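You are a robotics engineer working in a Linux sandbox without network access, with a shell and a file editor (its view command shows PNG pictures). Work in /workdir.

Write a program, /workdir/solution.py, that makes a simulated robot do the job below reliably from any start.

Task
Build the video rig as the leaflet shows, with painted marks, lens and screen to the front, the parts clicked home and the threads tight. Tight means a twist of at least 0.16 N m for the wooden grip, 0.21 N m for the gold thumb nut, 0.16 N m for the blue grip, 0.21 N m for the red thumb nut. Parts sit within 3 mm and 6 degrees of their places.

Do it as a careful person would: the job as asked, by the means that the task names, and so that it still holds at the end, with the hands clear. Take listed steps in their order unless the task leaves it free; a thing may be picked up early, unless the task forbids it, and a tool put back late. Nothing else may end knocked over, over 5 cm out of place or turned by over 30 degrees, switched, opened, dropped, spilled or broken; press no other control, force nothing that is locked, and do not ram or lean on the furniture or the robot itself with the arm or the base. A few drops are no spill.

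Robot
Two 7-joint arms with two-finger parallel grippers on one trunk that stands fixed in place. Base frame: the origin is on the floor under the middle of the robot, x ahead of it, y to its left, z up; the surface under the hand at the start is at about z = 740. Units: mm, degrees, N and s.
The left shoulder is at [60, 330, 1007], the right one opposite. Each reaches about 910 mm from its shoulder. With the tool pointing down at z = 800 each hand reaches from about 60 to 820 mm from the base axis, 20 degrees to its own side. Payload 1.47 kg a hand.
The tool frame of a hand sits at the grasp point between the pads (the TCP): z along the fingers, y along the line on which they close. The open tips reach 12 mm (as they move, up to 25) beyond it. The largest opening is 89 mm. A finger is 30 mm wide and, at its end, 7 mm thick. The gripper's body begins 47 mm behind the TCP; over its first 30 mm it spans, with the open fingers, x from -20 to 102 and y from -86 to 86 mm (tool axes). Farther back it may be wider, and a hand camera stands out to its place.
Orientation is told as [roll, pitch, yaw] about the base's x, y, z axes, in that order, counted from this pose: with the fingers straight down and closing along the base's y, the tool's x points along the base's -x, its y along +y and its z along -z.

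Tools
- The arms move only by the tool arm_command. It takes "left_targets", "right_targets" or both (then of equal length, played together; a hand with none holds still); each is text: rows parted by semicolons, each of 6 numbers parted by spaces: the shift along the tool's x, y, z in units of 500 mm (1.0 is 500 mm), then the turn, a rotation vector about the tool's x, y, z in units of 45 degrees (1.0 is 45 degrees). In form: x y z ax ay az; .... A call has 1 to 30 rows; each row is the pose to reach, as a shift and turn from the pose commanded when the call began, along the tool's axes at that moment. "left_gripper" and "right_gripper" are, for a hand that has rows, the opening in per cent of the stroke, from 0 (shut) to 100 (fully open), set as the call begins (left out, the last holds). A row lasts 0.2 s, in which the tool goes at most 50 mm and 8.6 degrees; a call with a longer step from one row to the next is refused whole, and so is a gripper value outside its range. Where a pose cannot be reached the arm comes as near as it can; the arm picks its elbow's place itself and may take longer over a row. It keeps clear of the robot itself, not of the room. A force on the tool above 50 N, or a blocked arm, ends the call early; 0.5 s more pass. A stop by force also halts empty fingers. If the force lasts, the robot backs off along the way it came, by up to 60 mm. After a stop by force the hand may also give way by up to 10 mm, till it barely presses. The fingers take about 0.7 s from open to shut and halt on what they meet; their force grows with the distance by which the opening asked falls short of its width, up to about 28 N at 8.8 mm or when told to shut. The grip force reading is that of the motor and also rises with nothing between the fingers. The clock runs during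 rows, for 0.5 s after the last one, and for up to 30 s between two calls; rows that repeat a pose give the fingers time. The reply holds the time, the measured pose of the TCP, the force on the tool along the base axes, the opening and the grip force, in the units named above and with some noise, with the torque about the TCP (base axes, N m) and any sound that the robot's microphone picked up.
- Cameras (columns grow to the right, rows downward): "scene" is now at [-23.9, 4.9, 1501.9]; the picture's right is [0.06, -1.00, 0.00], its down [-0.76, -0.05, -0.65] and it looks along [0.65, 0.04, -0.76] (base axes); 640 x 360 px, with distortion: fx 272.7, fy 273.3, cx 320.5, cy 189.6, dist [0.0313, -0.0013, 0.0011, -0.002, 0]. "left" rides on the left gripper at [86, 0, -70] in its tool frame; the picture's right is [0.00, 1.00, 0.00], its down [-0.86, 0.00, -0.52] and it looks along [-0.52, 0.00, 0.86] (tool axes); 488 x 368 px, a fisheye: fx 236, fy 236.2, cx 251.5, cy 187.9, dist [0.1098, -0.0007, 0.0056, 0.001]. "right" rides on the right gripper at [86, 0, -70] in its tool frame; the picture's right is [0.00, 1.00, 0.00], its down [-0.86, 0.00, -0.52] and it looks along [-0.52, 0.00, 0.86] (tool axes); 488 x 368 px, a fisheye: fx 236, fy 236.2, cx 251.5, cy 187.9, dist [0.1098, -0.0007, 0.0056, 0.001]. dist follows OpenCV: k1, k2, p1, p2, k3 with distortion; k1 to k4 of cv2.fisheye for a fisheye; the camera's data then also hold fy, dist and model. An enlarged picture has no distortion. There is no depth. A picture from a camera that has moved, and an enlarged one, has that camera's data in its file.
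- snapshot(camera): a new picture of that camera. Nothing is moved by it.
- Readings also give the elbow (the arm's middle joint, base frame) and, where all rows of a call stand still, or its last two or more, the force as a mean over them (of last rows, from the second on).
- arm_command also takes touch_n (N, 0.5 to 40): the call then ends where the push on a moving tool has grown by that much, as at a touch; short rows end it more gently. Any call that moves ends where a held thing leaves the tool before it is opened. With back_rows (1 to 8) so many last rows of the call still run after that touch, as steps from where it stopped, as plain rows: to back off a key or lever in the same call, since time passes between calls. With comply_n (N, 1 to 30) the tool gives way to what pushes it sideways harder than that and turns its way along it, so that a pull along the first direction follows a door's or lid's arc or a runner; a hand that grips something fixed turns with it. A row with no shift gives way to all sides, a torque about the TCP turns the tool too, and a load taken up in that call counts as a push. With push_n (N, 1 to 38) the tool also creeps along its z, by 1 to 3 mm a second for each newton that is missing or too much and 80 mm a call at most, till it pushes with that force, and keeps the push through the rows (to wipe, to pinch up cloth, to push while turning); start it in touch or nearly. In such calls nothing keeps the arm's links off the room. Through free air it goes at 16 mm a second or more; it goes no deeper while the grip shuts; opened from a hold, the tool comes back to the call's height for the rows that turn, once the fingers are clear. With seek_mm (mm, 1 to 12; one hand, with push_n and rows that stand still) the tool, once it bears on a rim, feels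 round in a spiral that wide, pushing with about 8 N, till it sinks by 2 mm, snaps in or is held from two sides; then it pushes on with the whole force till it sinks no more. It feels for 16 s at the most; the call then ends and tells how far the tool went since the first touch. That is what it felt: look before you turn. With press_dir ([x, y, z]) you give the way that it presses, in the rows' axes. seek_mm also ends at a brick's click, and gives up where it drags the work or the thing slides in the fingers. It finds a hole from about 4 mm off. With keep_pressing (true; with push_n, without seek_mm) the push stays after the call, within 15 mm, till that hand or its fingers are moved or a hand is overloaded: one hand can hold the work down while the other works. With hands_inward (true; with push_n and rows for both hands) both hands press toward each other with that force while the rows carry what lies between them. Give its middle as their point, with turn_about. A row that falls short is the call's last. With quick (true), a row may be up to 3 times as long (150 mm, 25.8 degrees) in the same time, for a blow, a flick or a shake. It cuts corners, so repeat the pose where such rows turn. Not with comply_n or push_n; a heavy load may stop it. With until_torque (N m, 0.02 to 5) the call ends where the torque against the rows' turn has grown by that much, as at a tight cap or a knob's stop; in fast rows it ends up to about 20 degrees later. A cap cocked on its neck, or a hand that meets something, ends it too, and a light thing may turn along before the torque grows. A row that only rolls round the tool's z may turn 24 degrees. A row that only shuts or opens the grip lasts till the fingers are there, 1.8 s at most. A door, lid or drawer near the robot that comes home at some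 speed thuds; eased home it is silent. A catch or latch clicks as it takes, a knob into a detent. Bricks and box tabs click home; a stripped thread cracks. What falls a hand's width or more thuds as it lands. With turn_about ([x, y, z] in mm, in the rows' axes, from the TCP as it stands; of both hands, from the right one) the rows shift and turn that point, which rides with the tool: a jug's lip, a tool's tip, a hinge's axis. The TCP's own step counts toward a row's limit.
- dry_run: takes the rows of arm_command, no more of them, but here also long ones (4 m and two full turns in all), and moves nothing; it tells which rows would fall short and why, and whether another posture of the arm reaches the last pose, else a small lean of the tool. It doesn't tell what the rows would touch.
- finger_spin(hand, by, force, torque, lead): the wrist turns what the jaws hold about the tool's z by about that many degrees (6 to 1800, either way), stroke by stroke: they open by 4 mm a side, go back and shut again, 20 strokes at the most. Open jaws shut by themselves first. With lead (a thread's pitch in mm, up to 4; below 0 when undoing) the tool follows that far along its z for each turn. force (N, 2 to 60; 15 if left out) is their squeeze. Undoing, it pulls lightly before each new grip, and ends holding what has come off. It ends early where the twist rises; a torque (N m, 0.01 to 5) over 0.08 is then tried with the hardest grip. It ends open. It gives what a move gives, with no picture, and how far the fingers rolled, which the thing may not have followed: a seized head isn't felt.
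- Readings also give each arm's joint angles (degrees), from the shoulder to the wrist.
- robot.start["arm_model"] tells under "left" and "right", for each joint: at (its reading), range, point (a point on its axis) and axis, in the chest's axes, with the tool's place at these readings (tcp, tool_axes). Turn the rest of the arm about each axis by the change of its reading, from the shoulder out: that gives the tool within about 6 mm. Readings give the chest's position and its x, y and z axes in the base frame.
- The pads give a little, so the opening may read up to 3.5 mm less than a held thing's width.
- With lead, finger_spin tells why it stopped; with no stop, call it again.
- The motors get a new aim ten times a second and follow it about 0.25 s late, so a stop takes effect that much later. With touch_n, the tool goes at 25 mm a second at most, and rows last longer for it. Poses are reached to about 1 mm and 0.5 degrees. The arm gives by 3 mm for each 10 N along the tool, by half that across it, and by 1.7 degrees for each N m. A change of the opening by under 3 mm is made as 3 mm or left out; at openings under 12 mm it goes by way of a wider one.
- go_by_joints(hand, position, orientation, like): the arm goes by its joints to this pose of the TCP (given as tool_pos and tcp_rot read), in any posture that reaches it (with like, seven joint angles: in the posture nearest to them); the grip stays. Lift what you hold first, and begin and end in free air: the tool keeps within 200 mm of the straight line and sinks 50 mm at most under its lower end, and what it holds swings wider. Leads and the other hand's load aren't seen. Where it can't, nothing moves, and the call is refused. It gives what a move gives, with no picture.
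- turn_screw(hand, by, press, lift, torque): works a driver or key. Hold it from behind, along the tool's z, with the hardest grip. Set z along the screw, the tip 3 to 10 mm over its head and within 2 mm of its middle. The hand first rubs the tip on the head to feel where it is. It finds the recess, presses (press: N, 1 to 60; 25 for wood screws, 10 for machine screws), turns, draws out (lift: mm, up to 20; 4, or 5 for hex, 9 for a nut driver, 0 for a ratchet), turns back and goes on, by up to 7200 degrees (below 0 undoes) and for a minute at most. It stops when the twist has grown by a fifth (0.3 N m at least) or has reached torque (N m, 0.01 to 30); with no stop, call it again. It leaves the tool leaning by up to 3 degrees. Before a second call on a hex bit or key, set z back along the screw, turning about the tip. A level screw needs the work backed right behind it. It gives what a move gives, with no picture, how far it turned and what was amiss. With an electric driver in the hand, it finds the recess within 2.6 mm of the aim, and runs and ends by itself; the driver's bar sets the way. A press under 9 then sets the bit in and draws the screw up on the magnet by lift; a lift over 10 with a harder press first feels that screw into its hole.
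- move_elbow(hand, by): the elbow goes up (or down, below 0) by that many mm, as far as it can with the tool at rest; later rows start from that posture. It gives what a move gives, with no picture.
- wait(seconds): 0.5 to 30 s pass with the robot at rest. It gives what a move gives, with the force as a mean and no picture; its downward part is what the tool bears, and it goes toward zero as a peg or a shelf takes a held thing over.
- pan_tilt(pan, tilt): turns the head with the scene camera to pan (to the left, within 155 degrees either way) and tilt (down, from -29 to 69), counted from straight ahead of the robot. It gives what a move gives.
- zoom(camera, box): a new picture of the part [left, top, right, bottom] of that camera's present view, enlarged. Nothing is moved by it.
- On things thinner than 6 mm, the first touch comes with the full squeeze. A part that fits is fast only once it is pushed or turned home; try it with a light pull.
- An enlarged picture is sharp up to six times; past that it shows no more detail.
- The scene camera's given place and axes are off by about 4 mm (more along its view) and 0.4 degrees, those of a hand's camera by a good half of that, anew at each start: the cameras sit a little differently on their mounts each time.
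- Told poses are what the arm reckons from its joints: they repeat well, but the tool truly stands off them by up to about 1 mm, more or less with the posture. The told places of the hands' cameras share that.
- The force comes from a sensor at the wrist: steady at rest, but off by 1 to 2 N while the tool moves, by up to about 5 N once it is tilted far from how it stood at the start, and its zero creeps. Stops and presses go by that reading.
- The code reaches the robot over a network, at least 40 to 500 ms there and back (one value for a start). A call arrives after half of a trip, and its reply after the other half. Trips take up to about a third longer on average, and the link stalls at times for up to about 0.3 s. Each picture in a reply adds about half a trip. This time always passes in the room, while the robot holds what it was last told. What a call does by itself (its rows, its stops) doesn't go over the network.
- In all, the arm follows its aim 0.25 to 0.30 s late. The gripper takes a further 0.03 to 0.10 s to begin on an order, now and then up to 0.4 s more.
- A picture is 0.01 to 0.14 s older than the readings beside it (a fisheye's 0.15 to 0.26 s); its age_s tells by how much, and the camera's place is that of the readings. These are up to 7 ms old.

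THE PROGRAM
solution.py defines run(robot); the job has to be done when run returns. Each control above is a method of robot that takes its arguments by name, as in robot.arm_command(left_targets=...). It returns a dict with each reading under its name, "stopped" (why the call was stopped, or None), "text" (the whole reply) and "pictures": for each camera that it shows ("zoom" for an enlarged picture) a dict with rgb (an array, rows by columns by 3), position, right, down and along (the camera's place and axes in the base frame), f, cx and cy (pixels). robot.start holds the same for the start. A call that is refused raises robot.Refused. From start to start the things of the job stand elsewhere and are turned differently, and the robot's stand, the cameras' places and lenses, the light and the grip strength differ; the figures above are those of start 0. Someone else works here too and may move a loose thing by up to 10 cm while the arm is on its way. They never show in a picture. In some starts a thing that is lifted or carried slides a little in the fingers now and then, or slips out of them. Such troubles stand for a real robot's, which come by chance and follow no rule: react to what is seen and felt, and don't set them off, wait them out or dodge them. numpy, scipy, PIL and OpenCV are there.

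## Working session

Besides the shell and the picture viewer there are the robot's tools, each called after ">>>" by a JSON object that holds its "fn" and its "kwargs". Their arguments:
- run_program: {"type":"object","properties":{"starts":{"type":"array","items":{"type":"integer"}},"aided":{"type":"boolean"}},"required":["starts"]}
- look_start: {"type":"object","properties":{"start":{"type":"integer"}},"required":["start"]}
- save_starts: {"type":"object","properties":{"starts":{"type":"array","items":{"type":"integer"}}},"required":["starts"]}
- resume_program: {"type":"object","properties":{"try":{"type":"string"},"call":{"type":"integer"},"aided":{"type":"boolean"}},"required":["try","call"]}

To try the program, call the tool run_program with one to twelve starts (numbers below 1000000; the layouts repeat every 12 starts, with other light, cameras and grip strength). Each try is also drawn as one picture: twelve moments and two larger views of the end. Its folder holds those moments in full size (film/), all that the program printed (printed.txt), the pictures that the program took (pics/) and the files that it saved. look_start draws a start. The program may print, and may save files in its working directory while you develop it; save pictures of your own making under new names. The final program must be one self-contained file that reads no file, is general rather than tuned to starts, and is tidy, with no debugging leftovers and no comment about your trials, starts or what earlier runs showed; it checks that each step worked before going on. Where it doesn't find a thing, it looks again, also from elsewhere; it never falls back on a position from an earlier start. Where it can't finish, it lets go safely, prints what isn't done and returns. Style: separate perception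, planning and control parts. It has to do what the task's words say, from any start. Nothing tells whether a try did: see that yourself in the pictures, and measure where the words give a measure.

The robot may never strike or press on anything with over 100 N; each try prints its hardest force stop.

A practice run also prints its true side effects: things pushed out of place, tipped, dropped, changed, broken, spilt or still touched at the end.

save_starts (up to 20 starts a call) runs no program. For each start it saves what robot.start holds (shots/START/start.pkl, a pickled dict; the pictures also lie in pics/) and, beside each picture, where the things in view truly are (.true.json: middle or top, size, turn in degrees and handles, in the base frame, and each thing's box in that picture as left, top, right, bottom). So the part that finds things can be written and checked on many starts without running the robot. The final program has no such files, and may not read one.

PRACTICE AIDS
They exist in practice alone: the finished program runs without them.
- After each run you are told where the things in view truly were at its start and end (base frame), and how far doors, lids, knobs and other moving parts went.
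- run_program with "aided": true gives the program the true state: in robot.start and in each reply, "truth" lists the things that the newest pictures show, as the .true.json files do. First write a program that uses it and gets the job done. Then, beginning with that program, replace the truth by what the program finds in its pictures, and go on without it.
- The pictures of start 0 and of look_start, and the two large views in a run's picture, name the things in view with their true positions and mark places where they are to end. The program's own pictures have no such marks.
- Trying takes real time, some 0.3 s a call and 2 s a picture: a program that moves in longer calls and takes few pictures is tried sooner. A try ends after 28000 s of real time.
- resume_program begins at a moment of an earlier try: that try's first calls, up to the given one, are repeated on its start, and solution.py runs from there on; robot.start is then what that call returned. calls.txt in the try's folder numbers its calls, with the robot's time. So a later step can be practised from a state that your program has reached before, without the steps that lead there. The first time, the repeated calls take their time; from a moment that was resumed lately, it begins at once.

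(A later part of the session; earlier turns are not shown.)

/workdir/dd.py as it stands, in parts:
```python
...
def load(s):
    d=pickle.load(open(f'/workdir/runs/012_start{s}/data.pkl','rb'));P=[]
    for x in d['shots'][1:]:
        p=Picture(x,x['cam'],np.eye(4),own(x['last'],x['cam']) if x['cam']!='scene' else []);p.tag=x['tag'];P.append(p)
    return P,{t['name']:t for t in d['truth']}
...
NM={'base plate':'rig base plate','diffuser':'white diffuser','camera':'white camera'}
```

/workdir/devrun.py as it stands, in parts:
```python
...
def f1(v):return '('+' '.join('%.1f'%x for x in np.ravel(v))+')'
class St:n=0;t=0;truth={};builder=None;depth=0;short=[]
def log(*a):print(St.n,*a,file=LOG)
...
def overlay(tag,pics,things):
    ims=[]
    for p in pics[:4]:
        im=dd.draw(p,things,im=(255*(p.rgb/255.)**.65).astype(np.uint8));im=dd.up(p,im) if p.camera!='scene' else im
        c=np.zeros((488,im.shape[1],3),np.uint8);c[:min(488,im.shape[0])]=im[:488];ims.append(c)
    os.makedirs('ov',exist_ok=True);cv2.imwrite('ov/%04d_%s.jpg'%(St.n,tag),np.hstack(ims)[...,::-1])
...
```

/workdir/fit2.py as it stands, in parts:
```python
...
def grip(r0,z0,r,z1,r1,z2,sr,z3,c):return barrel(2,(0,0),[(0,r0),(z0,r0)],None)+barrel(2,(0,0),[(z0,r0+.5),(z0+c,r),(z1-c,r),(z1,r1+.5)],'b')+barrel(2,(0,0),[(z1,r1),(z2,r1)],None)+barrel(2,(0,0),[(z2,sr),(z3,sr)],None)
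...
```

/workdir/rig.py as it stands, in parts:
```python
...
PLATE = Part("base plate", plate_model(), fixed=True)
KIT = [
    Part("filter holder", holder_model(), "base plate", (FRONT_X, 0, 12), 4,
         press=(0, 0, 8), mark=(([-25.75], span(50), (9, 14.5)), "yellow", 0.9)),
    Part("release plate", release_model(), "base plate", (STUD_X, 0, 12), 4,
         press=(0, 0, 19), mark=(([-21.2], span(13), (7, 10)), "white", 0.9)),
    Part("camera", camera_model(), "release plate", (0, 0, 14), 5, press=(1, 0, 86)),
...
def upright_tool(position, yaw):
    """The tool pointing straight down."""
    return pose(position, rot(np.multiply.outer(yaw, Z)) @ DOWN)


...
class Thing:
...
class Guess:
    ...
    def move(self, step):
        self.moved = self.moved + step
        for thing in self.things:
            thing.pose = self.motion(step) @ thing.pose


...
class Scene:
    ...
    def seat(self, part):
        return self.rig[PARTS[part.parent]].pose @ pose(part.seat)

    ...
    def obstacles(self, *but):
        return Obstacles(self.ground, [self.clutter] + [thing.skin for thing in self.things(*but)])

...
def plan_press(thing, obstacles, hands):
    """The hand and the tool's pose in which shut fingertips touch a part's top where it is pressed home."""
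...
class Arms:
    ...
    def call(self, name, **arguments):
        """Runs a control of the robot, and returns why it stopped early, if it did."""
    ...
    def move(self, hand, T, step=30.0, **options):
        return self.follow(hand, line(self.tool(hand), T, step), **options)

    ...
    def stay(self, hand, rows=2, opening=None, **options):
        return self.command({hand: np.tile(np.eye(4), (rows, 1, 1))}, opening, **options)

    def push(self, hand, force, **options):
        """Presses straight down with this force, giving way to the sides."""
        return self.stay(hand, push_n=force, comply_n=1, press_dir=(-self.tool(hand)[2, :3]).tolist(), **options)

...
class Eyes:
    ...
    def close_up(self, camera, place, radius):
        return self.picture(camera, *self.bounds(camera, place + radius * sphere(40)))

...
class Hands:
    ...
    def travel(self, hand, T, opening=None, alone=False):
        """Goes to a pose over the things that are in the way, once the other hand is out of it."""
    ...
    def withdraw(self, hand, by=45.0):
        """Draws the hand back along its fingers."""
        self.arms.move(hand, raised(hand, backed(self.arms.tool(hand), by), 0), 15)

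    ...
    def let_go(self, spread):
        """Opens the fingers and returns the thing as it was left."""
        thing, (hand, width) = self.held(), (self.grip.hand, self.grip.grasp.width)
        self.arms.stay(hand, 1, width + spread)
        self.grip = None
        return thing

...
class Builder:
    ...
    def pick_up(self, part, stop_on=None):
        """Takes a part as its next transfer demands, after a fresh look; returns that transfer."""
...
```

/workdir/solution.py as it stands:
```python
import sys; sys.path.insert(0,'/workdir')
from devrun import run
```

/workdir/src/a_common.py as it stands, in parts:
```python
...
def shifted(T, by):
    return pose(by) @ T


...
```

```bash
cd /workdir; cat src/d_perception.py; grep -n "^def \|^class \|    def " src/e_finding.py; ls runs/014_start15/ov; tail -30 runs/014_start15/printed.txt | cut -c1-200
```

```text
# ======================================================================================================
# Perception: pictures, and fitting models to their edges
# ======================================================================================================

def corners(boxes):
    """The eight corners of each box."""
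    pick = np.array(list(itertools.product((0, 1), repeat=3)))
    return boxes[:, pick, np.arange(3)]


class Picture:
    """An enlarged picture, with the convex bodies of the robot that may stand in its way."""

    def __init__(self, shot, camera, mount, robot_bodies):
        axes = Rotation.from_matrix(np.c_[shot["right"], shot["down"], shot["along"]]).as_matrix()
        self.camera, self.rgb, self.f, self.centre = camera, shot["rgb"], shot["f"], np.array([shot["cx"], shot["cy"]])
        self.size = np.array(self.rgb.shape[1::-1])
        self.told = pose(shot["position"], axes)
        self.pose = self.told @ mount
        self.free = ~self.outline(robot_bodies, 1.5)

    @property
    def eye(self):
        return self.pose[:3, 3]

    def project(self, points):
        """The pixel of each point, and the size of a pixel there."""
        q = (points - self.eye) @ self.pose[:3, :3]
        depth = np.maximum(q[..., 2], 5.0)
        return q[..., :2] / depth[..., None] * self.f + self.centre, depth / self.f

    def inside(self, pixels, border=0):
        return ((pixels >= border) & (pixels <= self.size - 1 - border)).all(-1)

    def shows(self, points, border=3):
        pixels = self.project(points)[0]
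        at = np.clip(np.round(pixels), 0, self.size - 1).astype(int)
        return self.inside(pixels, border) & self.free[at[..., 1], at[..., 0]]

    def outline(self, bodies, margin=0.0):
        """The mask of convex bodies given by their corners."""
        mask = np.zeros(self.rgb.shape[:2], np.uint8)
        for points in bodies:
            pixels, grain = self.project(points)
            if grain.max() * self.f > 10:
                hull = cv2.convexHull(np.round(np.clip(pixels, -2e4, 2e4)).astype(np.int32))
                cv2.fillConvexPoly(mask, hull, 1)
                cv2.polylines(mask, [hull], True, 1, int(min(2 * margin / grain.mean(), 20)) + 1)
        return mask > 0

    @cached_property
    def smooth(self):
        return cv2.GaussianBlur(np.sqrt(self.rgb.astype(np.float32)), (0, 0), 0.8)

    def nearest_edges(self, pixels, normals, reach):
        """The offset along each normal to the likeliest edge within reach, and that edge's strength (0 to 1)."""
        steps = np.arange(-reach - 2, reach + 3, dtype=float)
        tangents = normals[:, ::-1] * [-1, 1]
        profile = 0
        for aside in (-1.5, 0, 1.5):
            grid = (pixels[:, None] + steps[:, None] * normals[:, None] + aside * tangents[:, None]).astype(np.float32)
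            profile = profile + cv2.remap(self.smooth, grid, None, cv2.INTER_LINEAR, borderMode=cv2.BORDER_REPLICATE) / 3
        slope = np.linalg.norm(profile[:, 2:] - profile[:, :-2], axis=2)
        steps, middle = steps[2:-2], slope[:, 1:-1]
        peaks = (middle >= slope[:, 2:]) & (middle > slope[:, :-2])
        merit = peaks * np.minimum(middle, 1.5) * np.exp(-0.5 * (steps / (0.6 * reach)) ** 2)
        i, j = np.arange(len(pixels)), merit.argmax(1)
        a, b, c = slope[i, j], slope[i, j + 1], slope[i, j + 2]
        offsets = steps[j] + np.clip(0.5 * (a - c) / np.minimum(a - 2 * b + c, -1e-6), -1, 1)
        return offsets, np.clip((b - 0.2) / 0.5, 0, 1) * (merit.max(1) > 0)


@dataclass(eq=False)
class Thing:
    part: Part
    pose: np.ndarray

    @property
    def middle(self):
        return apply(self.pose, self.part.shape.middle)

    @property
    def skin(self):
        return apply(self.pose, self.part.shape.skin)

    @property
    def bodies(self):
        shape = self.part.shape
        return [apply(self.pose, v) for v, _ in shape.pieces[:shape.solids]]

    def hides(self, points, eye):
        back = inv(self.pose)
        return self.part.shape.hides(apply(back, points), apply(back, eye))


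def unhidden(points, eye, things):
    seen = np.ones(len(points), bool)
    if len(points):
        middle = points.mean(0)
        ray, spread = unit(eye - middle), np.linalg.norm(points - middle, axis=1).max()
        for thing in things:
            offset, room = thing.middle - middle, spread + thing.part.shape.radius
            if offset @ ray > -room and np.linalg.norm(np.cross(offset, ray)) < room:
                seen[seen] = ~thing.hides(points[seen], eye)
    return seen


class Guess:
    """Things that move as one, with how far off they may be: three shifts and three turns in the given frame."""

    def __init__(self, things, spread, frame=None):
        self.things = [Thing(thing.part, thing.pose) for thing in things]
        self.spread = np.array(spread, float)
        self.frame = pose(things[0].middle) if frame is None else frame
        self.moved = np.zeros(6)
        self.doubt = self.spread        # what is left of the spread after a fit
        self.support = 0.0              # the share of its lines that the pictures show
        self.seen = 0.0                 # the length of its lines that were in view

    @property
    def pose(self):
        return self.things[0].pose

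    def motion(self, steps):
        return self.frame @ pose(steps[..., :3], rot(steps[..., 3:])) @ inv(self.frame)

    def move(self, step):
        self.moved = self.moved + step
        for thing in self.things:
            thing.pose = self.motion(step) @ thing.pose


def levers(frame, points, normals):
    """How far shifts and turns of a frame move points along normals."""
    return np.c_[normals @ frame[:3, :3], np.radians(np.cross(points - frame[:3, 3], normals)) @ frame[:3, :3]]


def model_lines(thing, picture, others):
    """The points, directions and lengths of the lines that a thing should show in a picture."""
    shape = thing.part.shape
    pixel, grain = picture.project(thing.middle)
    if not picture.inside(pixel, -1.3 * shape.radius / grain):
        return np.zeros((0, 3)), np.zeros((0, 3)), np.zeros(0)
    index, lengths = shape.visible_edges(apply(inv(thing.pose), picture.eye), 900 if shape.radius > 100 else 400)
    points, along = apply(thing.pose, shape.edge_points[index]), shape.edge_along[index] @ thing.pose[:3, :3].T
    keep = picture.shows(points)
    keep[keep] = unhidden(points[keep], picture.eye, others)
    lengths = lengths * np.linalg.norm(np.cross(unit(points - picture.eye), along), axis=1)
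    return points[keep], along[keep], lengths[keep]


def fit_edges(guesses, pictures, others=(), reaches=(3, 2, 1.3, 0.8), sway=1.0):
    """Moves the guesses till their lines lie on the pictures' edges; each picture may be a little off, too."""
    sways = [0.6 if p.camera == "scene" else 0.15 + np.linalg.norm(p.eye - guesses[0].frame[:3, 3]) / 600 for p in pictures]
    spread = np.concatenate([g.spread for g in guesses] + [sway * np.repeat(sways, 2)])
    total = np.concatenate([g.moved for g in guesses] + [np.zeros(2 * len(pictures))])
    things = [thing for guess in guesses for thing in guess.things]
    lines = {}
    for turn, reach in enumerate(reaches):
        found = []
        for (g, guess), (p, picture) in itertools.product(enumerate(guesses), enumerate(pictures)):
            for thing in guess.things:
                if turn % 2 == 0:
                    points, along, length = model_lines(thing, picture, [t for t in things if t is not thing] + list(others))
                    lines[thing, p] = apply(inv(thing.pose), points), along @ thing.pose[:3, :3], length
                points, along, length = lines[thing, p]
                if not len(points):
                    continue
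                points, along = apply(thing.pose, points), along @ thing.pose[:3, :3].T
                normals = unit(np.cross(points - picture.eye, along))
                flat = normals @ picture.pose[:3, :2]
                pixels, grain = picture.project(points)
                own_sway = 6 * len(guesses) + 2 * p + np.arange(2)
                offsets, strength = picture.nearest_edges(pixels + total[own_sway] / grain[:, None], unit(flat),
                                                          max(2, int(np.ceil(reach / grain.mean()))))
                row = np.zeros((len(points), len(spread)))
                row[:, 6 * g:6 * g + 6], row[:, own_sway] = levers(guess.frame, points, normals), flat
                found.append((row, offsets * grain * np.linalg.norm(flat, axis=1), grain, length, strength, np.full(len(row), g)))
        if not found:
            return
        rows, misses, grains, lengths, strengths, owners = map(np.concatenate, zip(*found))
        weights, step = strengths * lengths / 10 / (0.22 + 0.25 * grains) ** 2, np.zeros(len(spread))
        for _ in range(6):
            robust = weights / (1 + ((misses - rows @ step) / np.maximum(0.35 * reach, 0.4 * grains)) ** 2)
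            normal = (rows.T * robust) @ rows + np.diag(spread ** -2.0)
            step = np.linalg.solve(normal, rows.T @ (robust * misses) - total / spread ** 2)
        total += step
        doubt = np.sqrt(np.diag(np.linalg.inv(normal)))
        close = np.abs(misses - rows @ step) < 0.4 + 0.5 * grains
        for g, guess in enumerate(guesses):
            guess.move(step[6 * g:6 * g + 6])
            guess.doubt, guess.seen = doubt[6 * g:6 * g + 6], lengths[owners == g].sum()
            guess.support = (lengths * strengths * close)[owners == g].sum() / max(guess.seen, 1e-6)
23:class Evidence:
26:    def __init__(self, picture, ground=None, known=()):
45:    def _balanced(rgb, free):
56:    def distance(self, colour, where=...):
64:    def likeness(self, colour):
73:    def edges(self):
85:    def claim(self, thing):
94:    def from_above(self, image, xs, ys, z):
101:class Ground:
108:    def inside_mat(self, points):
112:    def height(self, points):
115:    def clearance(self, part, poses):
120:    def settled(self, part, poses):
123:    def mat(self, margin=0.0):
128:def find_ground(views, level):
144:def feet(part):
150:def looks(part):
167:def agreement(part, poses, views):
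198:def nearest_face(part, poses):
205:def merits(part, poses, views, ground):
216:def likely_places(part, views, ground, height, region, count):
233:def tried_poses(part, views, ground, place, down, scatter):
243:def rough_poses(part, views, ground, region):
255:def grid_poses(part, views, ground, region, step, yaws):
263:def polished(part, rated, views, ground, seeds=30, keep=4):
270:    def moved(parents, steps):
291:def distinct(part, rated, most, degrees):
305:def mark_shown(thing, views, others=()):
332:def refine(thing, pictures, ground, others, spread=1.0, reaches=(3, 2, 1.3, 0.8)):
350:class Sighting:
357:def overlaps(thing, others):
364:def best_sighting(part, poses, views, ground, known):
377:def find(part, views, ground, known, region):
382:def reconsider(thing, views, ground, known):
391:def find_upright(part, views, ground, known, region):
397:def find_all(parts, views, ground, known, region):
423:def find_clutter(views, ground, known, region, pitch=3.0):
446:def around(point, radius):
450:def plate_in(picture, ground, rough):
461:def calibrate(sightings, level):
466:    def unpack(x):
470:    def misses(x):
0117_look.jpg
0125_hand.jpg
0125_pair.jpg
0128_hand.jpg
0128_pair.jpg
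0146_x.jpg
built 0 calls 146 real 73 
```

View /workdir/runs/014_start15/ov/0146_x.jpg

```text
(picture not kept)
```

```bash
cd /workdir; ls runs/014_start15/pics | tail -5; ls runs/014_start15; tail -5 runs/014_start15/calls.txt | cut -c1-300
```

```text
156_zoom.png
175_zoom.json
175_zoom.png
176_zoom.json
176_zoom.png
calls.txt
film
film.png
k
log.txt
ov
pics
printed.txt
solution.py
142 276.2 s arm_command
143 277.6 s arm_command
144 279.0 s arm_command
145 279.4 s zoom
146 280.1 s zoom
```

```bash
cd /workdir; cat > dev.cfg <<'E'
resume='/workdir/runs/013_start15/ck_00.pkl'
def script(b,G):
    globals().update(G);A,H,S=b.arms,b.hands,b.scene;h='left';P=S.rig[PLATE].pose
    T=P@upright_tool((-48,80,60),180);H.travel(h,T,0)
    for nm,x,y in(('top',-48,70),('front side',-48,40.4),('front in',-48,0),('rear side',45,30.5),('rear in',45,0)):
        log(nm);T=P@upright_tool((x,y,25.3+26),180);A.move(h,T);A.move(h,shifted(T,-18*Z),1.5,touch_n=4);A.push(h,5,rows=6);log('TIP',A.tool(h)[2,3]-25.3-P[2,3]);A.move(h,T)
    part=KIT[0];tr=b.pick_up(part);seat=b.aim(tr.target);tool=seat@inv(H.grip.load.pose);log('TOOL at seat',f1(tool[:3,3]))
    T=shifted(tool,(0,0,11));A.move(h,T)
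    for f in(2,4,8,12,16,20,24):A.push(h,f,rows=8)
    A.push(h,1,rows=6)
    th=H.let_go(8);H.withdraw(h)
    hand,tool=plan_press(Thing(part,seat),S.obstacles(part),['left','right']);A.stay(h,1,0);S.loose[part]=th
    H.travel(hand,shifted(tool,15*Z),0);log('press tool',f1(tool[:3,3]))
    A.move(hand,shifted(tool,-2*Z),1.5,touch_n=4)
    for f in(5,12,20,28,36):A.push(hand,f,rows=8)
    A.move(hand,shifted(tool,90*Z))
E
```

```text
(no output)
```

>>> {"fn": "resume_program", "kwargs": {"try": "013_start15", "call": 88, "aided": true}}

```text
start 15: the program ran to its end; ended at 309 s after 55 calls; force stops 0; side effects: none; picture: runs/015_start15/film.png
truly, at the start (base frame, mm): rig base plate middle [695.0, 80.0, 760.0], turned -90.0 degrees; yellow filter middle [780.0, 430.0, 794.0], turned -90.0 degrees; purple filter middle [780.0, 320.0, 794.0], turned -90.0 degrees; lens hood middle [602.0, 467.0, 788.0], turned 114.0 degrees; top bar middle [464.0, 128.0, 756.0], turned 98.0 degrees; white diffuser middle [780.0, -295.0, 779.0], turned -90.0 degrees; release plate middle [600.0, 250.0, 758.0], turned -90.0 degrees; white camera middle [670.0, 305.0, 791.0], turned -90.0 degrees; orange battery middle [567.0, 378.0, 755.0], turned 6.0 degrees; memory card middle [540.0, 330.0, 764.0], turned -90.0 degrees; bubble level middle [395.0, 341.0, 751.0], turned -158.0 degrees; filter holder middle [690.0, 445.0, 787.0], turned -90.0 degrees; wooden grip middle [780.0, -90.0, 821.0], turned -90.0 degrees; gold thumb nut middle [635.0, -85.0, 755.0], turned -90.0 degrees; blue grip middle [705.0, -90.0, 821.0], turned -90.0 degrees; red thumb nut middle [521.0, -133.0, 755.0], turned 23.0 degrees
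truly, at the end (base frame, mm): rig base plate middle [593.0, 82.0, 760.0], turned -90.0 degrees; yellow filter middle [780.0, 430.0, 794.0], turned -90.0 degrees; purple filter middle [780.0, 320.0, 794.0], turned -90.0 degrees; lens hood middle [602.0, 467.0, 788.0], turned 114.0 degrees; top bar middle [410.0, 0.0, 751.0], turned 90.0 degrees; white diffuser middle [780.0, -295.0, 779.0], turned -90.0 degrees; release plate middle [600.0, 250.0, 758.0], turned -90.0 degrees; white camera middle [670.0, 305.0, 791.0], turned -90.0 degrees; orange battery middle [567.0, 378.0, 755.0], turned 6.0 degrees; memory card middle [540.0, 330.0, 764.0], turned -90.0 degrees; bubble level middle [395.0, 341.0, 751.0], turned -158.0 degrees; filter holder middle [542.0, 83.0, 802.0], turned -90.0 degrees; wooden grip middle [780.0, -90.0, 821.0], turned -90.0 degrees; gold thumb nut middle [635.0, -85.0, 755.0], turned -90.0 degrees; blue grip middle [705.0, -90.0, 821.0], turned -90.0 degrees; red thumb nut middle [521.0, -133.0, 755.0], turned 23.0 degrees
built 0 calls 143 real 102
```

```bash
cd /workdir; cut -c1-150 runs/015_start15/log.txt | grep -v "recheck\|facing"
```

```text
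89    l r13 gripper=0.0 (546.8 161.5 808.4) (0.1 -0.1 179.8) F (0.0 0.0 0.0) w 0.0
89 top
90    l r1  (546.0 151.2 799.6) (0.1 0.3 179.8) F (0.6 0.3 0.3) w 0.0
91    l r12 touch_n=4 (546.2 150.8 785.3) (0.1 -0.1 -179.8) F (0.2 0.4 0.5) w 0.0 stopped in row 12 (left hand): the force on the tool changed by as m
92    l r6 push_n=5 comply_n=1 (546.3 150.7 785.2) (0.1 0.1 -179.8) F (-0.6 1.1 5.2) w 0.0
92 TIP 11.338721692265494
93    l r1  (544.1 151.7 797.0) (-0.4 -0.1 179.7) F (0.3 0.1 0.0) w 0.0
93 front side
94    l r2  (546.9 121.5 800.4) (0.1 -0.3 179.8) F (0.3 0.2 0.0) w 0.0
95    l r13 touch_n=4 (546.7 121.0 792.1) (0.1 0.2 179.8) F (0.3 0.3 0.7) w 0.0 stopped in row 9 (left hand): the force on the tool changed by as much
96    l r6 push_n=5 comply_n=1 (547.1 121.0 792.1) (0.3 0.0 179.7) F (-0.4 -0.3 4.4) w 0.0
96 TIP 18.23872169226547
97    l r1  (544.8 121.9 797.3) (-0.2 0.1 -179.8) F (0.4 0.0 -0.2) w 0.0
97 front in
98    l r2  (546.1 81.2 799.7) (-0.2 0.0 179.7) F (0.3 -0.1 -0.2) w 0.0
99    l r12 touch_n=4 (546.2 81.2 785.2) (-0.2 0.0 179.7) F (0.1 0.2 0.5) w 0.0 stopped in row 12 (left hand): the force on the tool changed by as muc
100    l r6 push_n=5 comply_n=1 (546.4 81.1 785.1) (0.0 -0.1 179.7) F (0.0 -0.2 4.5) w 0.0
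100 TIP 11.238721692265472
101    l r1  (543.9 81.8 797.3) (-0.2 -0.4 179.7) F (0.3 0.1 0.0) w 0.0
101 rear side
102    l r4  (639.5 111.0 800.0) (0.4 0.0 -180.0) F (-0.2 -0.1 0.0) w 0.0
103    l r13 touch_n=4 (639.8 111.5 790.2) (-0.1 0.1 -179.9) F (0.1 0.1 0.6) w 0.0 stopped in row 11 (left hand): the force on the tool changed by as 
104    l r6 push_n=5 comply_n=1 (639.6 111.6 790.2) (0.0 0.0 -179.9) F (0.5 0.2 3.8) w 0.0
104 TIP 16.338721692265494
105    l r1  (638.1 111.8 796.0) (-0.1 -0.1 179.6) F (0.2 0.1 -0.2) w 0.0
105 rear in
106    l r2  (639.2 80.4 800.8) (0.0 0.0 -180.0) F (0.2 0.3 0.0) w 0.0
107    l r13 touch_n=4 (639.2 81.0 785.0) (0.0 0.0 -179.9) F (0.5 0.0 0.6) w 0.0 stopped in row 13 (left hand): the force on the tool changed by as mu
108    l r6 push_n=5 comply_n=1 (639.3 80.9 785.0) (0.1 0.1 -179.9) F (0.0 -0.2 5.6) w 0.0
108 TIP 11.138721692265449
109    l r1  (637.9 81.2 796.8) (-0.1 -0.2 179.5) F (0.4 -0.1 0.6) w 0.0
109 PLAN filter holder left y 75.8 lean 0/0 final cost 0.8 centre (-0.0 0.0 63.5)
110    l r14 gripper=97.5 (688.1 444.9 873.8) (-0.1 0.2 -179.2) F (0.2 0.0 0.2) w 87.2
113    l r1  (688.7 444.6 851.6) (-0.1 0.1 -179.7) F (0.2 0.2 -0.1) w 87.2
114    l r8 touch_n=4 (690.2 444.8 815.1) (-0.1 0.1 -179.7) F (0.3 0.2 0.1) w 87.2
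115    l r1  (689.1 444.9 814.4) (-0.1 0.2 -179.7) F (0.4 -0.2 0.3) w 87.2
116    l r1 gripper=73.9 (689.2 445.0 814.9) (-0.1 0.2 -179.7) F (0.6 0.3 0.6) w 76.0
117    l r4 touch_n=14 (689.1 444.6 842.1) (-0.1 0.2 -179.7) F (0.3 0.1 -0.7) w 76.0
118    l r18  (542.3 80.2 851.0) (0.3 0.0 179.9) F (0.2 0.1 -0.6) w 76.0
120  inhand sup 0.82 seen 2215 d (0.1 0.0 0.7) (-0.2 0.3 -0.0) doubt (0.3 0.2 0.2 0.1 0.2 0.1) err(-0.5 -1.0 -0.3)
120  rig True (593.7 80.6 748.6) -0.2 err(-0.3 -1.4 1.1)
120  pair seat-nominal (0.0 0.0 -0.1) (-0.1 -0.1 -0.0) held-seat (-2.7 -1.2 23.5) (-0.4 0.1 0.2)
121    l r3  (545.4 81.9 839.0) (-0.2 0.0 179.9) F (0.2 0.1 -0.7) w 76.0
123  inhand sup 0.80 seen 2202 d (-0.3 0.1 -0.1) (0.0 0.2 -0.0) doubt (0.3 0.2 0.3 0.1 0.2 0.1) err(-0.8 -0.2 -0.1)
123  rig True (593.5 80.7 748.4) -0.2 err(-0.5 -1.3 0.9)
123  pair seat-nominal (0.0 0.1 -0.1) (-0.1 -0.1 -0.0) held-seat (0.3 0.9 11.8) (0.0 -0.0 0.2)
123 TOOL at seat (545.1 81.1 827.2)
124    l r1  (544.1 80.7 838.8) (-0.2 0.0 179.4) F (0.0 0.2 -0.8) w 76.0
125    l r8 push_n=2 comply_n=1 (544.5 80.7 835.3) (-0.2 -0.1 179.4) F (-0.5 1.4 1.3) w 76.0
126    l r8 push_n=4 comply_n=1 (544.4 81.2 834.4) (-0.2 0.0 179.4) F (-0.6 1.2 3.0) w 76.0
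127    l r8 push_n=8 comply_n=1 (544.2 81.2 833.6) (-0.1 0.2 179.4) F (-0.2 0.4 6.5) w 76.0
128    l r8 push_n=12 comply_n=1 (543.7 81.4 832.9) (0.0 0.4 179.4) F (-0.6 0.1 10.7) w 76.0
129    l r8 push_n=16 comply_n=1 (543.3 81.4 831.5) (0.1 0.7 179.4) F (0.7 -0.7 13.9) w 76.0
130    l r8 push_n=20 comply_n=1 (544.3 81.2 827.7) (0.0 0.2 179.3) F (-0.2 0.5 18.4) w 76.0 heard: snap
131    l r8 push_n=24 comply_n=1 (544.2 81.1 827.2) (-0.3 0.8 179.3) F (1.0 -0.9 21.8) w 76.0
132    l r6 push_n=1 comply_n=1 (543.2 81.4 827.3) (-0.4 1.1 179.4) F (2.7 -2.2 1.1) w 76.0
133    l r1 gripper=94.2 (542.4 82.8 826.1) (-0.9 1.1 179.3) F (0.3 -0.2 0.0) w 84.4
134    l r3  (542.3 82.5 871.7) (-0.9 1.2 179.3) F (0.3 0.0 0.3) w 84.4
135    l r1 gripper=0.0 (541.9 82.5 870.8) (-0.9 1.1 179.3) F (0.3 -0.2 0.2) w 0.0
136    l r15 gripper=0.0 (545.2 81.1 807.7) (-0.1 0.1 119.8) F (0.4 0.0 0.2) w 0.0
136 press tool (544.9 81.0 792.9)
137    l r12 touch_n=4 (544.6 80.1 793.5) (-0.1 0.1 119.8) F (0.3 0.3 0.5) w 0.0 stopped in row 12 (left hand): the force on the tool changed by as mu
138    l r8 push_n=5 comply_n=1 (544.7 80.1 793.5) (-0.2 0.3 119.8) F (0.3 -0.7 4.7) w 0.0
139    l r8 push_n=12 comply_n=1 (544.7 80.1 793.4) (-0.2 0.3 119.8) F (-0.4 1.3 12.3) w 0.0
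140    l r8 push_n=20 comply_n=1 (544.7 80.0 793.3) (-0.1 0.2 119.7) F (-1.4 0.7 21.0) w 0.0
141    l r8 push_n=28 comply_n=1 (544.7 80.0 793.2) (-0.3 0.3 119.7) F (-0.2 -0.4 28.8) w 0.0
142    l r8 push_n=36 comply_n=1 (544.5 79.9 793.2) (-0.8 0.2 119.7) F (1.5 -0.7 35.2) w 0.0
143    l r3  (536.9 86.2 856.8) (1.4 -1.6 120.1) F (0.4 -0.1 0.0) w 0.0
```

```bash
cd /workdir; ls runs/015_start15/film; python3 -c "
from PIL import Image
import glob
for f in sorted(glob.glob('runs/015_start15/film/*'))[-3:]:print(f,Image.open(f).size)
print(Image.open('runs/015_start15/film.png').size)"
```

```text
00_181s.png
01_192s.png
02_203s.png
03_216s.png
04_229s.png
05_242s.png
06_242s.png
07_255s.png
08_271s.png
09_287s.png
10_302s.png
11_309s.png
runs/015_start15/film/09_287s.png (640, 400)
runs/015_start15/film/10_302s.png (640, 400)
runs/015_start15/film/11_309s.png (640, 400)
(1280, 1000)
```

View /workdir/runs/015_start15/film.png

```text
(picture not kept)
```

```bash
cd /workdir; cat >> devrun.py <<'E'
def true(b,*names,tag=None):
    p=b.eyes.close_up('scene',b.scene.rig[PLATE].middle+60*Z,170)
    for n in names:
        t=St.truth.get(dd.NM.get(n,n));log('TRUE',n,t and {k:v for k,v in t.items() if k not in('name','box')})
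    if tag:overlay(tag,[p],[])
E
cat > dev.cfg <<'E'
resume='/workdir/runs/013_start15/ck_00.pkl'
def script(b,G):
    globals().update(G);A,H,S=b.arms,b.hands,b.scene;h='left';P=S.rig[PLATE].pose
    A.call('wait',seconds=.5);part=KIT[0];seat=S.seat(part);true(b,'filter holder','base plate',tag='a')
    hand,tool=plan_press(Thing(part,seat),S.obstacles(part),['left','right']);A.stay(h,1,0);S.loose[part]=Thing(part,seat)
    H.travel(hand,shifted(tool,15*Z),0);log('press tool',f1(tool[:3,3]));true(b,'filter holder')
    A.move(hand,shifted(tool,-2*Z),1.5,touch_n=4)
    for f in(12,36):A.push(hand,f,rows=8);true(b,'filter holder')
    A.push(hand,1,rows=12);true(b,'filter holder')
    A.move(hand,shifted(tool,90*Z),15);true(b,'filter holder',tag='b')
E
```

```text
(no output)
```

>>> {"fn": "resume_program", "kwargs": {"try": "015_start15", "call": 134, "aided": true}}

```text
start 15: the program ran to its end; ended at 312 s after 14 calls; force stops 0; side effects: none; picture: runs/016_start15/film.png
truly, at the start (base frame, mm): rig base plate middle [695.0, 80.0, 760.0], turned -90.0 degrees; yellow filter middle [780.0, 430.0, 794.0], turned -90.0 degrees; purple filter middle [780.0, 320.0, 794.0], turned -90.0 degrees; lens hood middle [602.0, 467.0, 788.0], turned 114.0 degrees; top bar middle [464.0, 128.0, 756.0], turned 98.0 degrees; white diffuser middle [780.0, -295.0, 779.0], turned -90.0 degrees; release plate middle [600.0, 250.0, 758.0], turned -90.0 degrees; white camera middle [670.0, 305.0, 791.0], turned -90.0 degrees; orange battery middle [567.0, 378.0, 755.0], turned 6.0 degrees; memory card middle [540.0, 330.0, 764.0], turned -90.0 degrees; bubble level middle [395.0, 341.0, 751.0], turned -158.0 degrees; filter holder middle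 [690.0, 445.0, 787.0], turned -90.0 degrees; wooden grip middle [780.0, -90.0, 821.0], turned -90.0 degrees; gold thumb nut middle [635.0, -85.0, 755.0], turned -90.0 degrees; blue grip middle [705.0, -90.0, 821.0], turned -90.0 degrees; red thumb nut middle [521.0, -133.0, 755.0], turned 23.0 degrees
truly, at the end (base frame, mm): rig base plate middle [593.0, 82.0, 760.0], turned -90.0 degrees; yellow filter middle [780.0, 430.0, 794.0], turned -90.0 degrees; purple filter middle [780.0, 320.0, 794.0], turned -90.0 degrees; lens hood middle [602.0, 467.0, 788.0], turned 114.0 degrees; top bar middle [410.0, 0.0, 751.0], turned 90.0 degrees; white diffuser middle [780.0, -295.0, 779.0], turned -90.0 degrees; release plate middle [600.0, 250.0, 758.0], turned -90.0 degrees; white camera middle [670.0, 305.0, 791.0], turned -90.0 degrees; orange battery middle [567.0, 378.0, 755.0], turned 6.0 degrees; memory card middle [540.0, 330.0, 764.0], turned -90.0 degrees; bubble level middle [395.0, 341.0, 751.0], turned -158.0 degrees; filter holder middle [544.0, 82.0, 800.0], turned -91.0 degrees; wooden grip middle [780.0, -90.0, 821.0], turned -90.0 degrees; gold thumb nut middle [635.0, -85.0, 755.0], turned -90.0 degrees; blue grip middle [705.0, -90.0, 821.0], turned -90.0 degrees; red thumb nut middle [521.0, -133.0, 755.0], turned 23.0 degrees
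built 0 calls 102 real 20
```

```bash
cd /workdir; cut -c1-230 runs/016_start15/log.txt; python3 -c "
import cv2,numpy as np,glob
fs=sorted(glob.glob('runs/016_start15/ov/*'));print(fs)
cv2.imwrite('v/a.jpg',np.hstack([cv2.imread(f)[:360] for f in fs]))"
```

```text
90 TRUE filter holder {'centre': [544.0, 82.0, 800.0], 'size': [76.0, 52.0, 78.0], 'yaw': -91.0, 'tilt': 0, 'foot_top_z': [761.0, 839.0]}
90 TRUE base plate {'centre': [593.0, 82.0, 760.0], 'size': [240.0, 170.0, 25.0], 'yaw': -90.0, 'tilt': 0, 'foot_top_z': [748.0, 773.0]}
91    l r1 gripper=0.0 (541.9 82.7 870.8) (-0.9 1.1 179.3) F (0.4 0.0 0.2) w 0.0
92    l r15 gripper=0.0 (545.3 80.3 808.0) (-0.2 -0.1 119.9) F (0.0 -0.1 0.1) w 0.0
92 press tool (545.4 81.1 793.1)
93 TRUE filter holder {'centre': [544.0, 82.0, 800.0], 'size': [76.0, 52.0, 78.0], 'yaw': -91.0, 'tilt': 0, 'foot_top_z': [761.0, 839.0]}
94    l r12 touch_n=4 (545.2 80.7 793.7) (-0.2 -0.1 119.9) F (0.0 0.5 0.6) w 0.0 stopped in row 12 (left hand): the force on the tool changed by as much as was asked; the commanded pose now l
95    l r8 push_n=12 comply_n=1 (545.5 80.6 793.5) (-0.1 0.3 119.9) F (-0.2 -0.2 11.7) w 0.0
96 TRUE filter holder {'centre': [544.0, 82.0, 800.0], 'size': [76.0, 52.0, 78.0], 'yaw': -91.0, 'tilt': 0, 'foot_top_z': [761.0, 839.0]}
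97    l r8 push_n=36 comply_n=1 (545.5 80.5 793.3) (-0.3 0.2 119.9) F (-1.2 0.6 35.9) w 0.0
98 TRUE filter holder {'centre': [544.0, 82.0, 800.0], 'size': [76.0, 52.0, 78.0], 'yaw': -91.0, 'tilt': 0, 'foot_top_z': [761.0, 839.0]}
99    l r12 push_n=1 comply_n=1 (539.9 84.0 793.6) (0.7 -0.6 120.1) F (0.0 0.0 0.5) w 0.0
100 TRUE filter holder {'centre': [544.0, 82.0, 800.0], 'size': [76.0, 52.0, 78.0], 'yaw': -91.0, 'tilt': 0, 'foot_top_z': [761.0, 839.0]}
101    l r6  (545.2 81.0 884.2) (-0.3 0.1 119.5) F (0.3 0.1 0.1) w 0.0
102 TRUE filter holder {'centre': [544.0, 82.0, 800.0], 'size': [76.0, 52.0, 78.0], 'yaw': -91.0, 'tilt': 0, 'foot_top_z': [761.0, 839.0]}
['runs/016_start15/ov/0090_a.jpg', 'runs/016_start15/ov/0102_b.jpg']
```

```bash
cd /workdir
sed -n 20,125p src/e_finding.py; sed -n 300,445p src/e_finding.py
```

```text
DIRECTIONS = sphere(90)


class Evidence:
    """A picture's colours and edges, less what the known things in it account for."""

    def __init__(self, picture, ground=None, known=()):
        self.picture = picture
        self.tones = self._balanced(cv2.GaussianBlur(picture.rgb.astype(np.float32), (0, 0), 0.7), picture.free)
        self.maps = {None: np.zeros(picture.free.shape, np.int8)}
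        mat, wood = self.distance("mat"), self.distance("wood")
        self.wooden, self.stands = wood < 12, np.zeros_like(picture.free)
        if ground is not None:
            on_mat = picture.outline([ground.mat(-2)])
            mat[~picture.outline([ground.mat(2)])], wood[on_mat] = 99, 99
            stands = on_mat & (self.distance("stand") < np.minimum(np.minimum(self.distance("brown"), mat), 8))
            self.stands = cv2.morphologyEx(stands.view(np.uint8), cv2.MORPH_OPEN, np.ones((3, 3))) > 0
            picture.free = picture.free & (cv2.dilate(self.stands.view(np.uint8), np.ones((5, 5))) == 0)
        self.open = picture.free.copy()
        self.open[[0, -1]] = self.open[:, [0, -1]] = False
        self.novelty = np.minimum(np.minimum(mat, wood), 25).astype(np.float16)     # how unlike the ground
        for thing in known:
            self.claim(thing)

    @staticmethod
    def _balanced(rgb, free):
        """Takes exposure and colour cast out, going by the mat, the table and neutral things."""
        references = np.array([COLOURS[name][:3] for name in ("mat", "wood", "steel")])
        sample, gain = rgb[::7, ::7][free[::7, ::7]], np.full(3, 1 / 130)
        for spread in (0.2, 0.15, 0.1, 0.07):
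            misses = (np.log(sample * gain + 0.07) @ TONE_AXES)[:, None] - references
            weights = np.exp(-0.5 * np.sum(misses[..., 1:] ** 2, -1) / spread ** 2)[..., None]
            weights = weights * [[1, 1, 1], [1, 1, 1], [0.02, 0.3, 0.3]]
            gain = gain / np.exp((weights * misses).sum((0, 1)) / (weights.sum((0, 1)) + 10) @ np.linalg.inv(TONE_AXES))
        return (np.log(rgb * gain.astype(np.float32) + 0.07) @ TONE_AXES).astype(np.float16)

    def distance(self, colour, where=...):
        """The squared distance of pixels from a colour, in units of its spread."""
        *mean, brightness, saturation, hue = COLOURS[colour]
        a, b = unit(mean[1:])
        axes = np.array([[1, 0, 0], [0, a, -b], [0, b, a]]) / [brightness, saturation, hue]
        scaled = (self.tones[where] - np.float32(mean)) @ axes.astype(np.float32)
        return np.einsum("...i,...i", scaled, scaled)

    def likeness(self, colour):
        """From -100 to 100 for each pixel: is it of this colour, and not just the ground?"""
        if colour not in self.maps:
            novelty = self.novelty.astype(np.float32)
            least = np.clip(5 * novelty - 150, -100, -35)       # something else may just stand in front
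            self.maps[colour] = np.clip(20 * (np.minimum(novelty, 13) - self.distance(colour)), least, 100).astype(np.int8)
        return self.maps[colour]

    @cached_property
    def edges(self):
        """The nearby edges of each pixel, as a complex number with twice their angle."""
        smooth = self.picture.smooth
        gx, gy = (cv2.Sobel(smooth, cv2.CV_32F, *order, scale=0.25) for order in ((1, 0), (0, 1)))
        doubled = np.dstack([(gy * gy - gx * gx).sum(2), -2 * (gx * gy).sum(2)])
        power = np.linalg.norm(doubled, axis=2)
        grain = cv2.erode(self.wooden.view(np.uint8), np.ones((5, 5)))
        ridge = (power > 0.6 * cv2.dilate(power, np.ones((3, 3)))) & (grain == 0)
        doubled *= (ridge * np.clip((np.sqrt(power) - 0.25) / 0.7, 0, 1) / (power + 1e-6))[..., None]
        doubled = 2.2 * cv2.GaussianBlur(doubled, (0, 0), 1.8)
        return (doubled / np.maximum(np.linalg.norm(doubled, axis=2, keepdims=True), 1)).view(np.complex64)[..., 0]

    def claim(self, thing):
        """Closes the pixels that show this thing."""
        pixel, grain = self.picture.project(thing.middle)
        if self.picture.inside(pixel, -1.3 * thing.part.shape.radius / grain):
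            where = self.picture.outline(thing.bodies, 1.0)
            colours = set(thing.part.shape.colours) - {None} | ({"metal", "black"} if thing.part is LEAFLET else set())
            where[where] = np.min([self.distance(colour, where) for colour in colours], 0) < 16
            self.open &= cv2.morphologyEx(where.view(np.uint8), cv2.MORPH_CLOSE, np.ones((5, 5))) == 0

    def from_above(self, image, xs, ys, z):
        """An image of the picture's size, read at the points of a level grid; zero outside."""
        pixels = self.picture.project(np.dstack([*np.meshgrid(xs, ys, indexing="ij"), np.full((len(xs), len(ys)), z)]))[0]
        return cv2.remap(image.astype(np.float32), pixels.astype(np.float32), None, cv2.INTER_LINEAR)


@dataclass
class Ground:
    """The table and the mat on it."""
    level: float
    centre: np.ndarray
    axes: np.ndarray
    half: np.ndarray

    def inside_mat(self, points):
        """How far inside the mat's edge the points are."""
        return (self.half - np.abs((points[..., :2] - self.centre) @ self.axes)).min(-1)

    def height(self, points):
        return self.level + MAT_THICKNESS * (self.inside_mat(points) > 0)

    def clearance(self, part, poses):
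        """How far above the ground a part is in these poses."""
        points = apply(poses, feet(part))
        return (points[..., 2] - self.height(points)).min(-1)

    def settled(self, part, poses):
        return shifted(poses, np.multiply.outer(-self.clearance(part, poses), Z))

    def mat(self, margin=0.0):
        flat = self.centre + np.array(list(itertools.product((-1, 1), repeat=2))) * (self.half + margin) @ self.axes.T
        return np.c_[flat, np.full(4, self.level + MAT_THICKNESS)]
        if len(kept) == most:
            break
    return kept


def mark_shown(thing, views, others=()):
    """From -1 to 1: do the views show the part's mark where this pose has it? 0 if none of them would."""
    if thing.part.mark is None:
        return 0.0
    limits, colour, share = thing.part.mark
    grid = np.array(list(itertools.product(*(np.linspace(a[0], a[-1], 12 if len(a) > 1 else 1) for a in limits))))
    points = apply(thing.pose, grid)
    normal = thing.pose[:3, :3] @ thing.part.mark_normal
    total, weight = 0.0, 0.5
    for view in views:
        picture = view.picture
        seen = picture.shows(points) & (angle(picture.eye - points[0], normal) < 72)
        seen[seen] = unhidden(points[seen] + 0.3 * normal, picture.eye, [thing, *others])
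        if seen.mean() > 0.3:
            pixels, grain = picture.project(points[seen])
            where = tuple(np.round(pixels).astype(int).T[::-1])
            body = max(set(thing.part.shape.colours) - {None, colour}, key=thing.part.shape.colours.count)
            if share > 0.5:
                found = np.mean(view.distance(colour, where) < view.distance(body, where)) / share
            else:
                tones = view.tones[where].astype(float)
                found = np.mean(np.linalg.norm(tones - np.median(tones, 0), axis=1) > 0.22) / share
            trust = seen.mean() * np.cos(np.radians(angle(picture.eye - points[0], normal))) / grain.mean()
            total, weight = total + trust * np.clip(3 * found - 1, -1, 1), weight + trust
    return total / weight


def refine(thing, pictures, ground, others, spread=1.0, reaches=(3, 2, 1.3, 0.8)):
    """Fits a loose thing to the pictures; if it then lies about flat on even ground, it is made to lie flat."""
    part = thing.part
    turn = spread * min(8, 300 / part.shape.radius)
    guess = Guess([thing], [4 * spread, 4 * spread, 2.5 * spread, turn, turn, turn])
    if not part.fixed:
        fit_edges([guess], pictures, others, reaches)
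    down, leaning = nearest_face(part, guess.pose)
    flat = ground.settled(part, turned(guess.pose, aligning(guess.pose[:3, :3] @ down, -Z), guess.things[0].middle))
    under = apply(flat, feet(part))
    even = np.ptp(ground.height(under)) == 0
    if part.fixed or even and np.abs(under - apply(guess.pose, feet(part)))[:, 2].max() < 2.2 and leaning < 5:
        guess = Guess([Thing(part, flat)], [3 * spread, 3 * spread, 0.5, 0.2, 0.2, turn])
        fit_edges([guess], pictures, others, reaches if part.fixed else reaches[-2:])
    return guess


@dataclass(eq=False)
class Sighting:
    thing: Thing
    merit: float
    quality: float      # near 1 if colours and lines agree throughout
    area: float         # how much of its colours was in view


def overlaps(thing, others):
    """Whether a thing would take up the room of another."""
    points = thinned(thing.skin, 150)
    return any(np.mean(other.part.shape.distance(apply(inv(other.pose), points)) < -2) > 0.1 for other in others
               if np.linalg.norm(other.middle - thing.middle) < other.part.shape.radius + thing.part.shape.radius)


def best_sighting(part, poses, views, ground, known):
    sightings = []
    for T in poses:
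        near = [view for view in views if view.picture.shows(thinned(Thing(part, T).skin, 20)).any()]
        guess = refine(Thing(part, T), [view.picture for view in near], ground, known, 1.5, (5, 4, 3, 2, 1.3, 0.8))
        if not overlaps(guess.things[0], known):
            area, _, faces, _ = agreement(part, guess.pose[None], near)[:, 0]
            merit = merits(part, guess.pose[None], near, ground)[0] + guess.seen * (guess.support - 0.4)
            merit += 0.15 * abs(merit) * mark_shown(guess.things[0], near, known)
            sightings.append(Sighting(guess.things[0], merit, 0.6 * guess.support + 0.4 * area / max(faces, 1.0), area))
    return max((s for s in sightings if s.quality > 0.35), key=lambda s: s.merit, default=None)


def find(part, views, ground, known, region):
    """The best sighting of a loose part in the region, or None."""
    return best_sighting(part, polished(part, rough_poses(part, views, ground, region), views, ground), views, ground, known)


def reconsider(thing, views, ground, known):
    """The best sighting of a part where this one lies, among all the ways in which it could lie there."""
    part = thing.part
    views = [view for view in views if view.picture.shows(thinned(thing.skin, 20)).any()]
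    rated = [pair for down in [down for down, _ in part.faces] + list(sphere(12))
             for pair in tried_poses(part, views, ground, thing.middle, down, 0.04)]
    return best_sighting(part, [thing.pose] + polished(part, rated, views, ground, 70, 7), views, ground, known)


def find_upright(part, views, ground, known, region):
    """The same for a big thing that stands upright and faces the robot."""
    rated = grid_poses(part, views, ground, region, 14, range(-30, 31, 10))
    return best_sighting(part, polished(part, rated, views, ground), views, ground, known)


def find_all(parts, views, ground, known, region):
    """Finds several parts, the surest first, so that none is mistaken for another one of its colour."""
    found, sightings, fresh = [], dict.fromkeys(parts), set()
    while sightings:
        best = max(filter(None, sightings.values()), key=lambda s: s.quality + 0.15 * np.log(max(s.merit, 1)), default=None)
        doubtful = [part for part in sightings if part not in fresh]
        if best is not None:
            area, _, faces, _ = agreement(best.thing.part, best.thing.pose[None], views)[:, 0]
            changed = abs(area - best.area) > 0.1 * faces or best.quality < 0.55
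            doubtful = [part for part in doubtful if part is best.thing.part and changed]
        for part in doubtful:
            sightings[part] = find(part, views, ground, [*known, *found], region)
        fresh.update(doubtful)
        if doubtful:
            continue
        if best is None:
            break
        del sightings[best.thing.part]
        fresh.clear()
        best = reconsider(best.thing, views, ground, [*known, *found]) or best
        found.append(best.thing)
        for view in views:
            view.claim(best.thing)
    return found


def find_clutter(views, ground, known, region, pitch=3.0):
    """Points on the stands, and on any unknown thing: where no view shows the ground and some show something else."""
    xs, ys = (np.arange(low, high, pitch) for low, high in region)
    grid = np.dstack(np.meshgrid(xs, ys, indexing="ij"))
    floor, stands, strangers, points = ground.height(grid), True, True, []
    for height in (5, 10, 15, 23, 33, 45, 59, 75):
        counts = 0
        for view in views:
            layers = np.dstack([view.open & (view.novelty <= 16), view.open & (view.novelty > 16), view.stands])
            on_table, on_mat = (view.from_above(layers, xs, ys, ground.level + height + extra) for extra in (0, MAT_THICKNESS))
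            counts = counts + (np.where((floor > ground.level)[..., None], on_mat, on_table) > 0.6)
        bare, strange, wooden = np.moveaxis(counts, 2, 0)
        stands = stands & (bare == 0) & (wooden > 0) & (height < 16) & (ground.inside_mat(grid) > 3)
        stands &= cv2.blur(stands.astype(np.float32), (3, 3)) > 0.3
        strangers = strangers & (bare == 0) & (strange > 1)
        strangers = cv2.morphologyEx(strangers.view(np.uint8), cv2.MORPH_OPEN, np.ones((5, 5))) > 0
        points.append(np.c_[grid[stands | strangers], floor[stands | strangers] + height])
    points = np.vstack(points)
    for thing in known:
        points = points[thing.part.shape.distance(apply(inv(thing.pose), points)) > 3]
    return points
```

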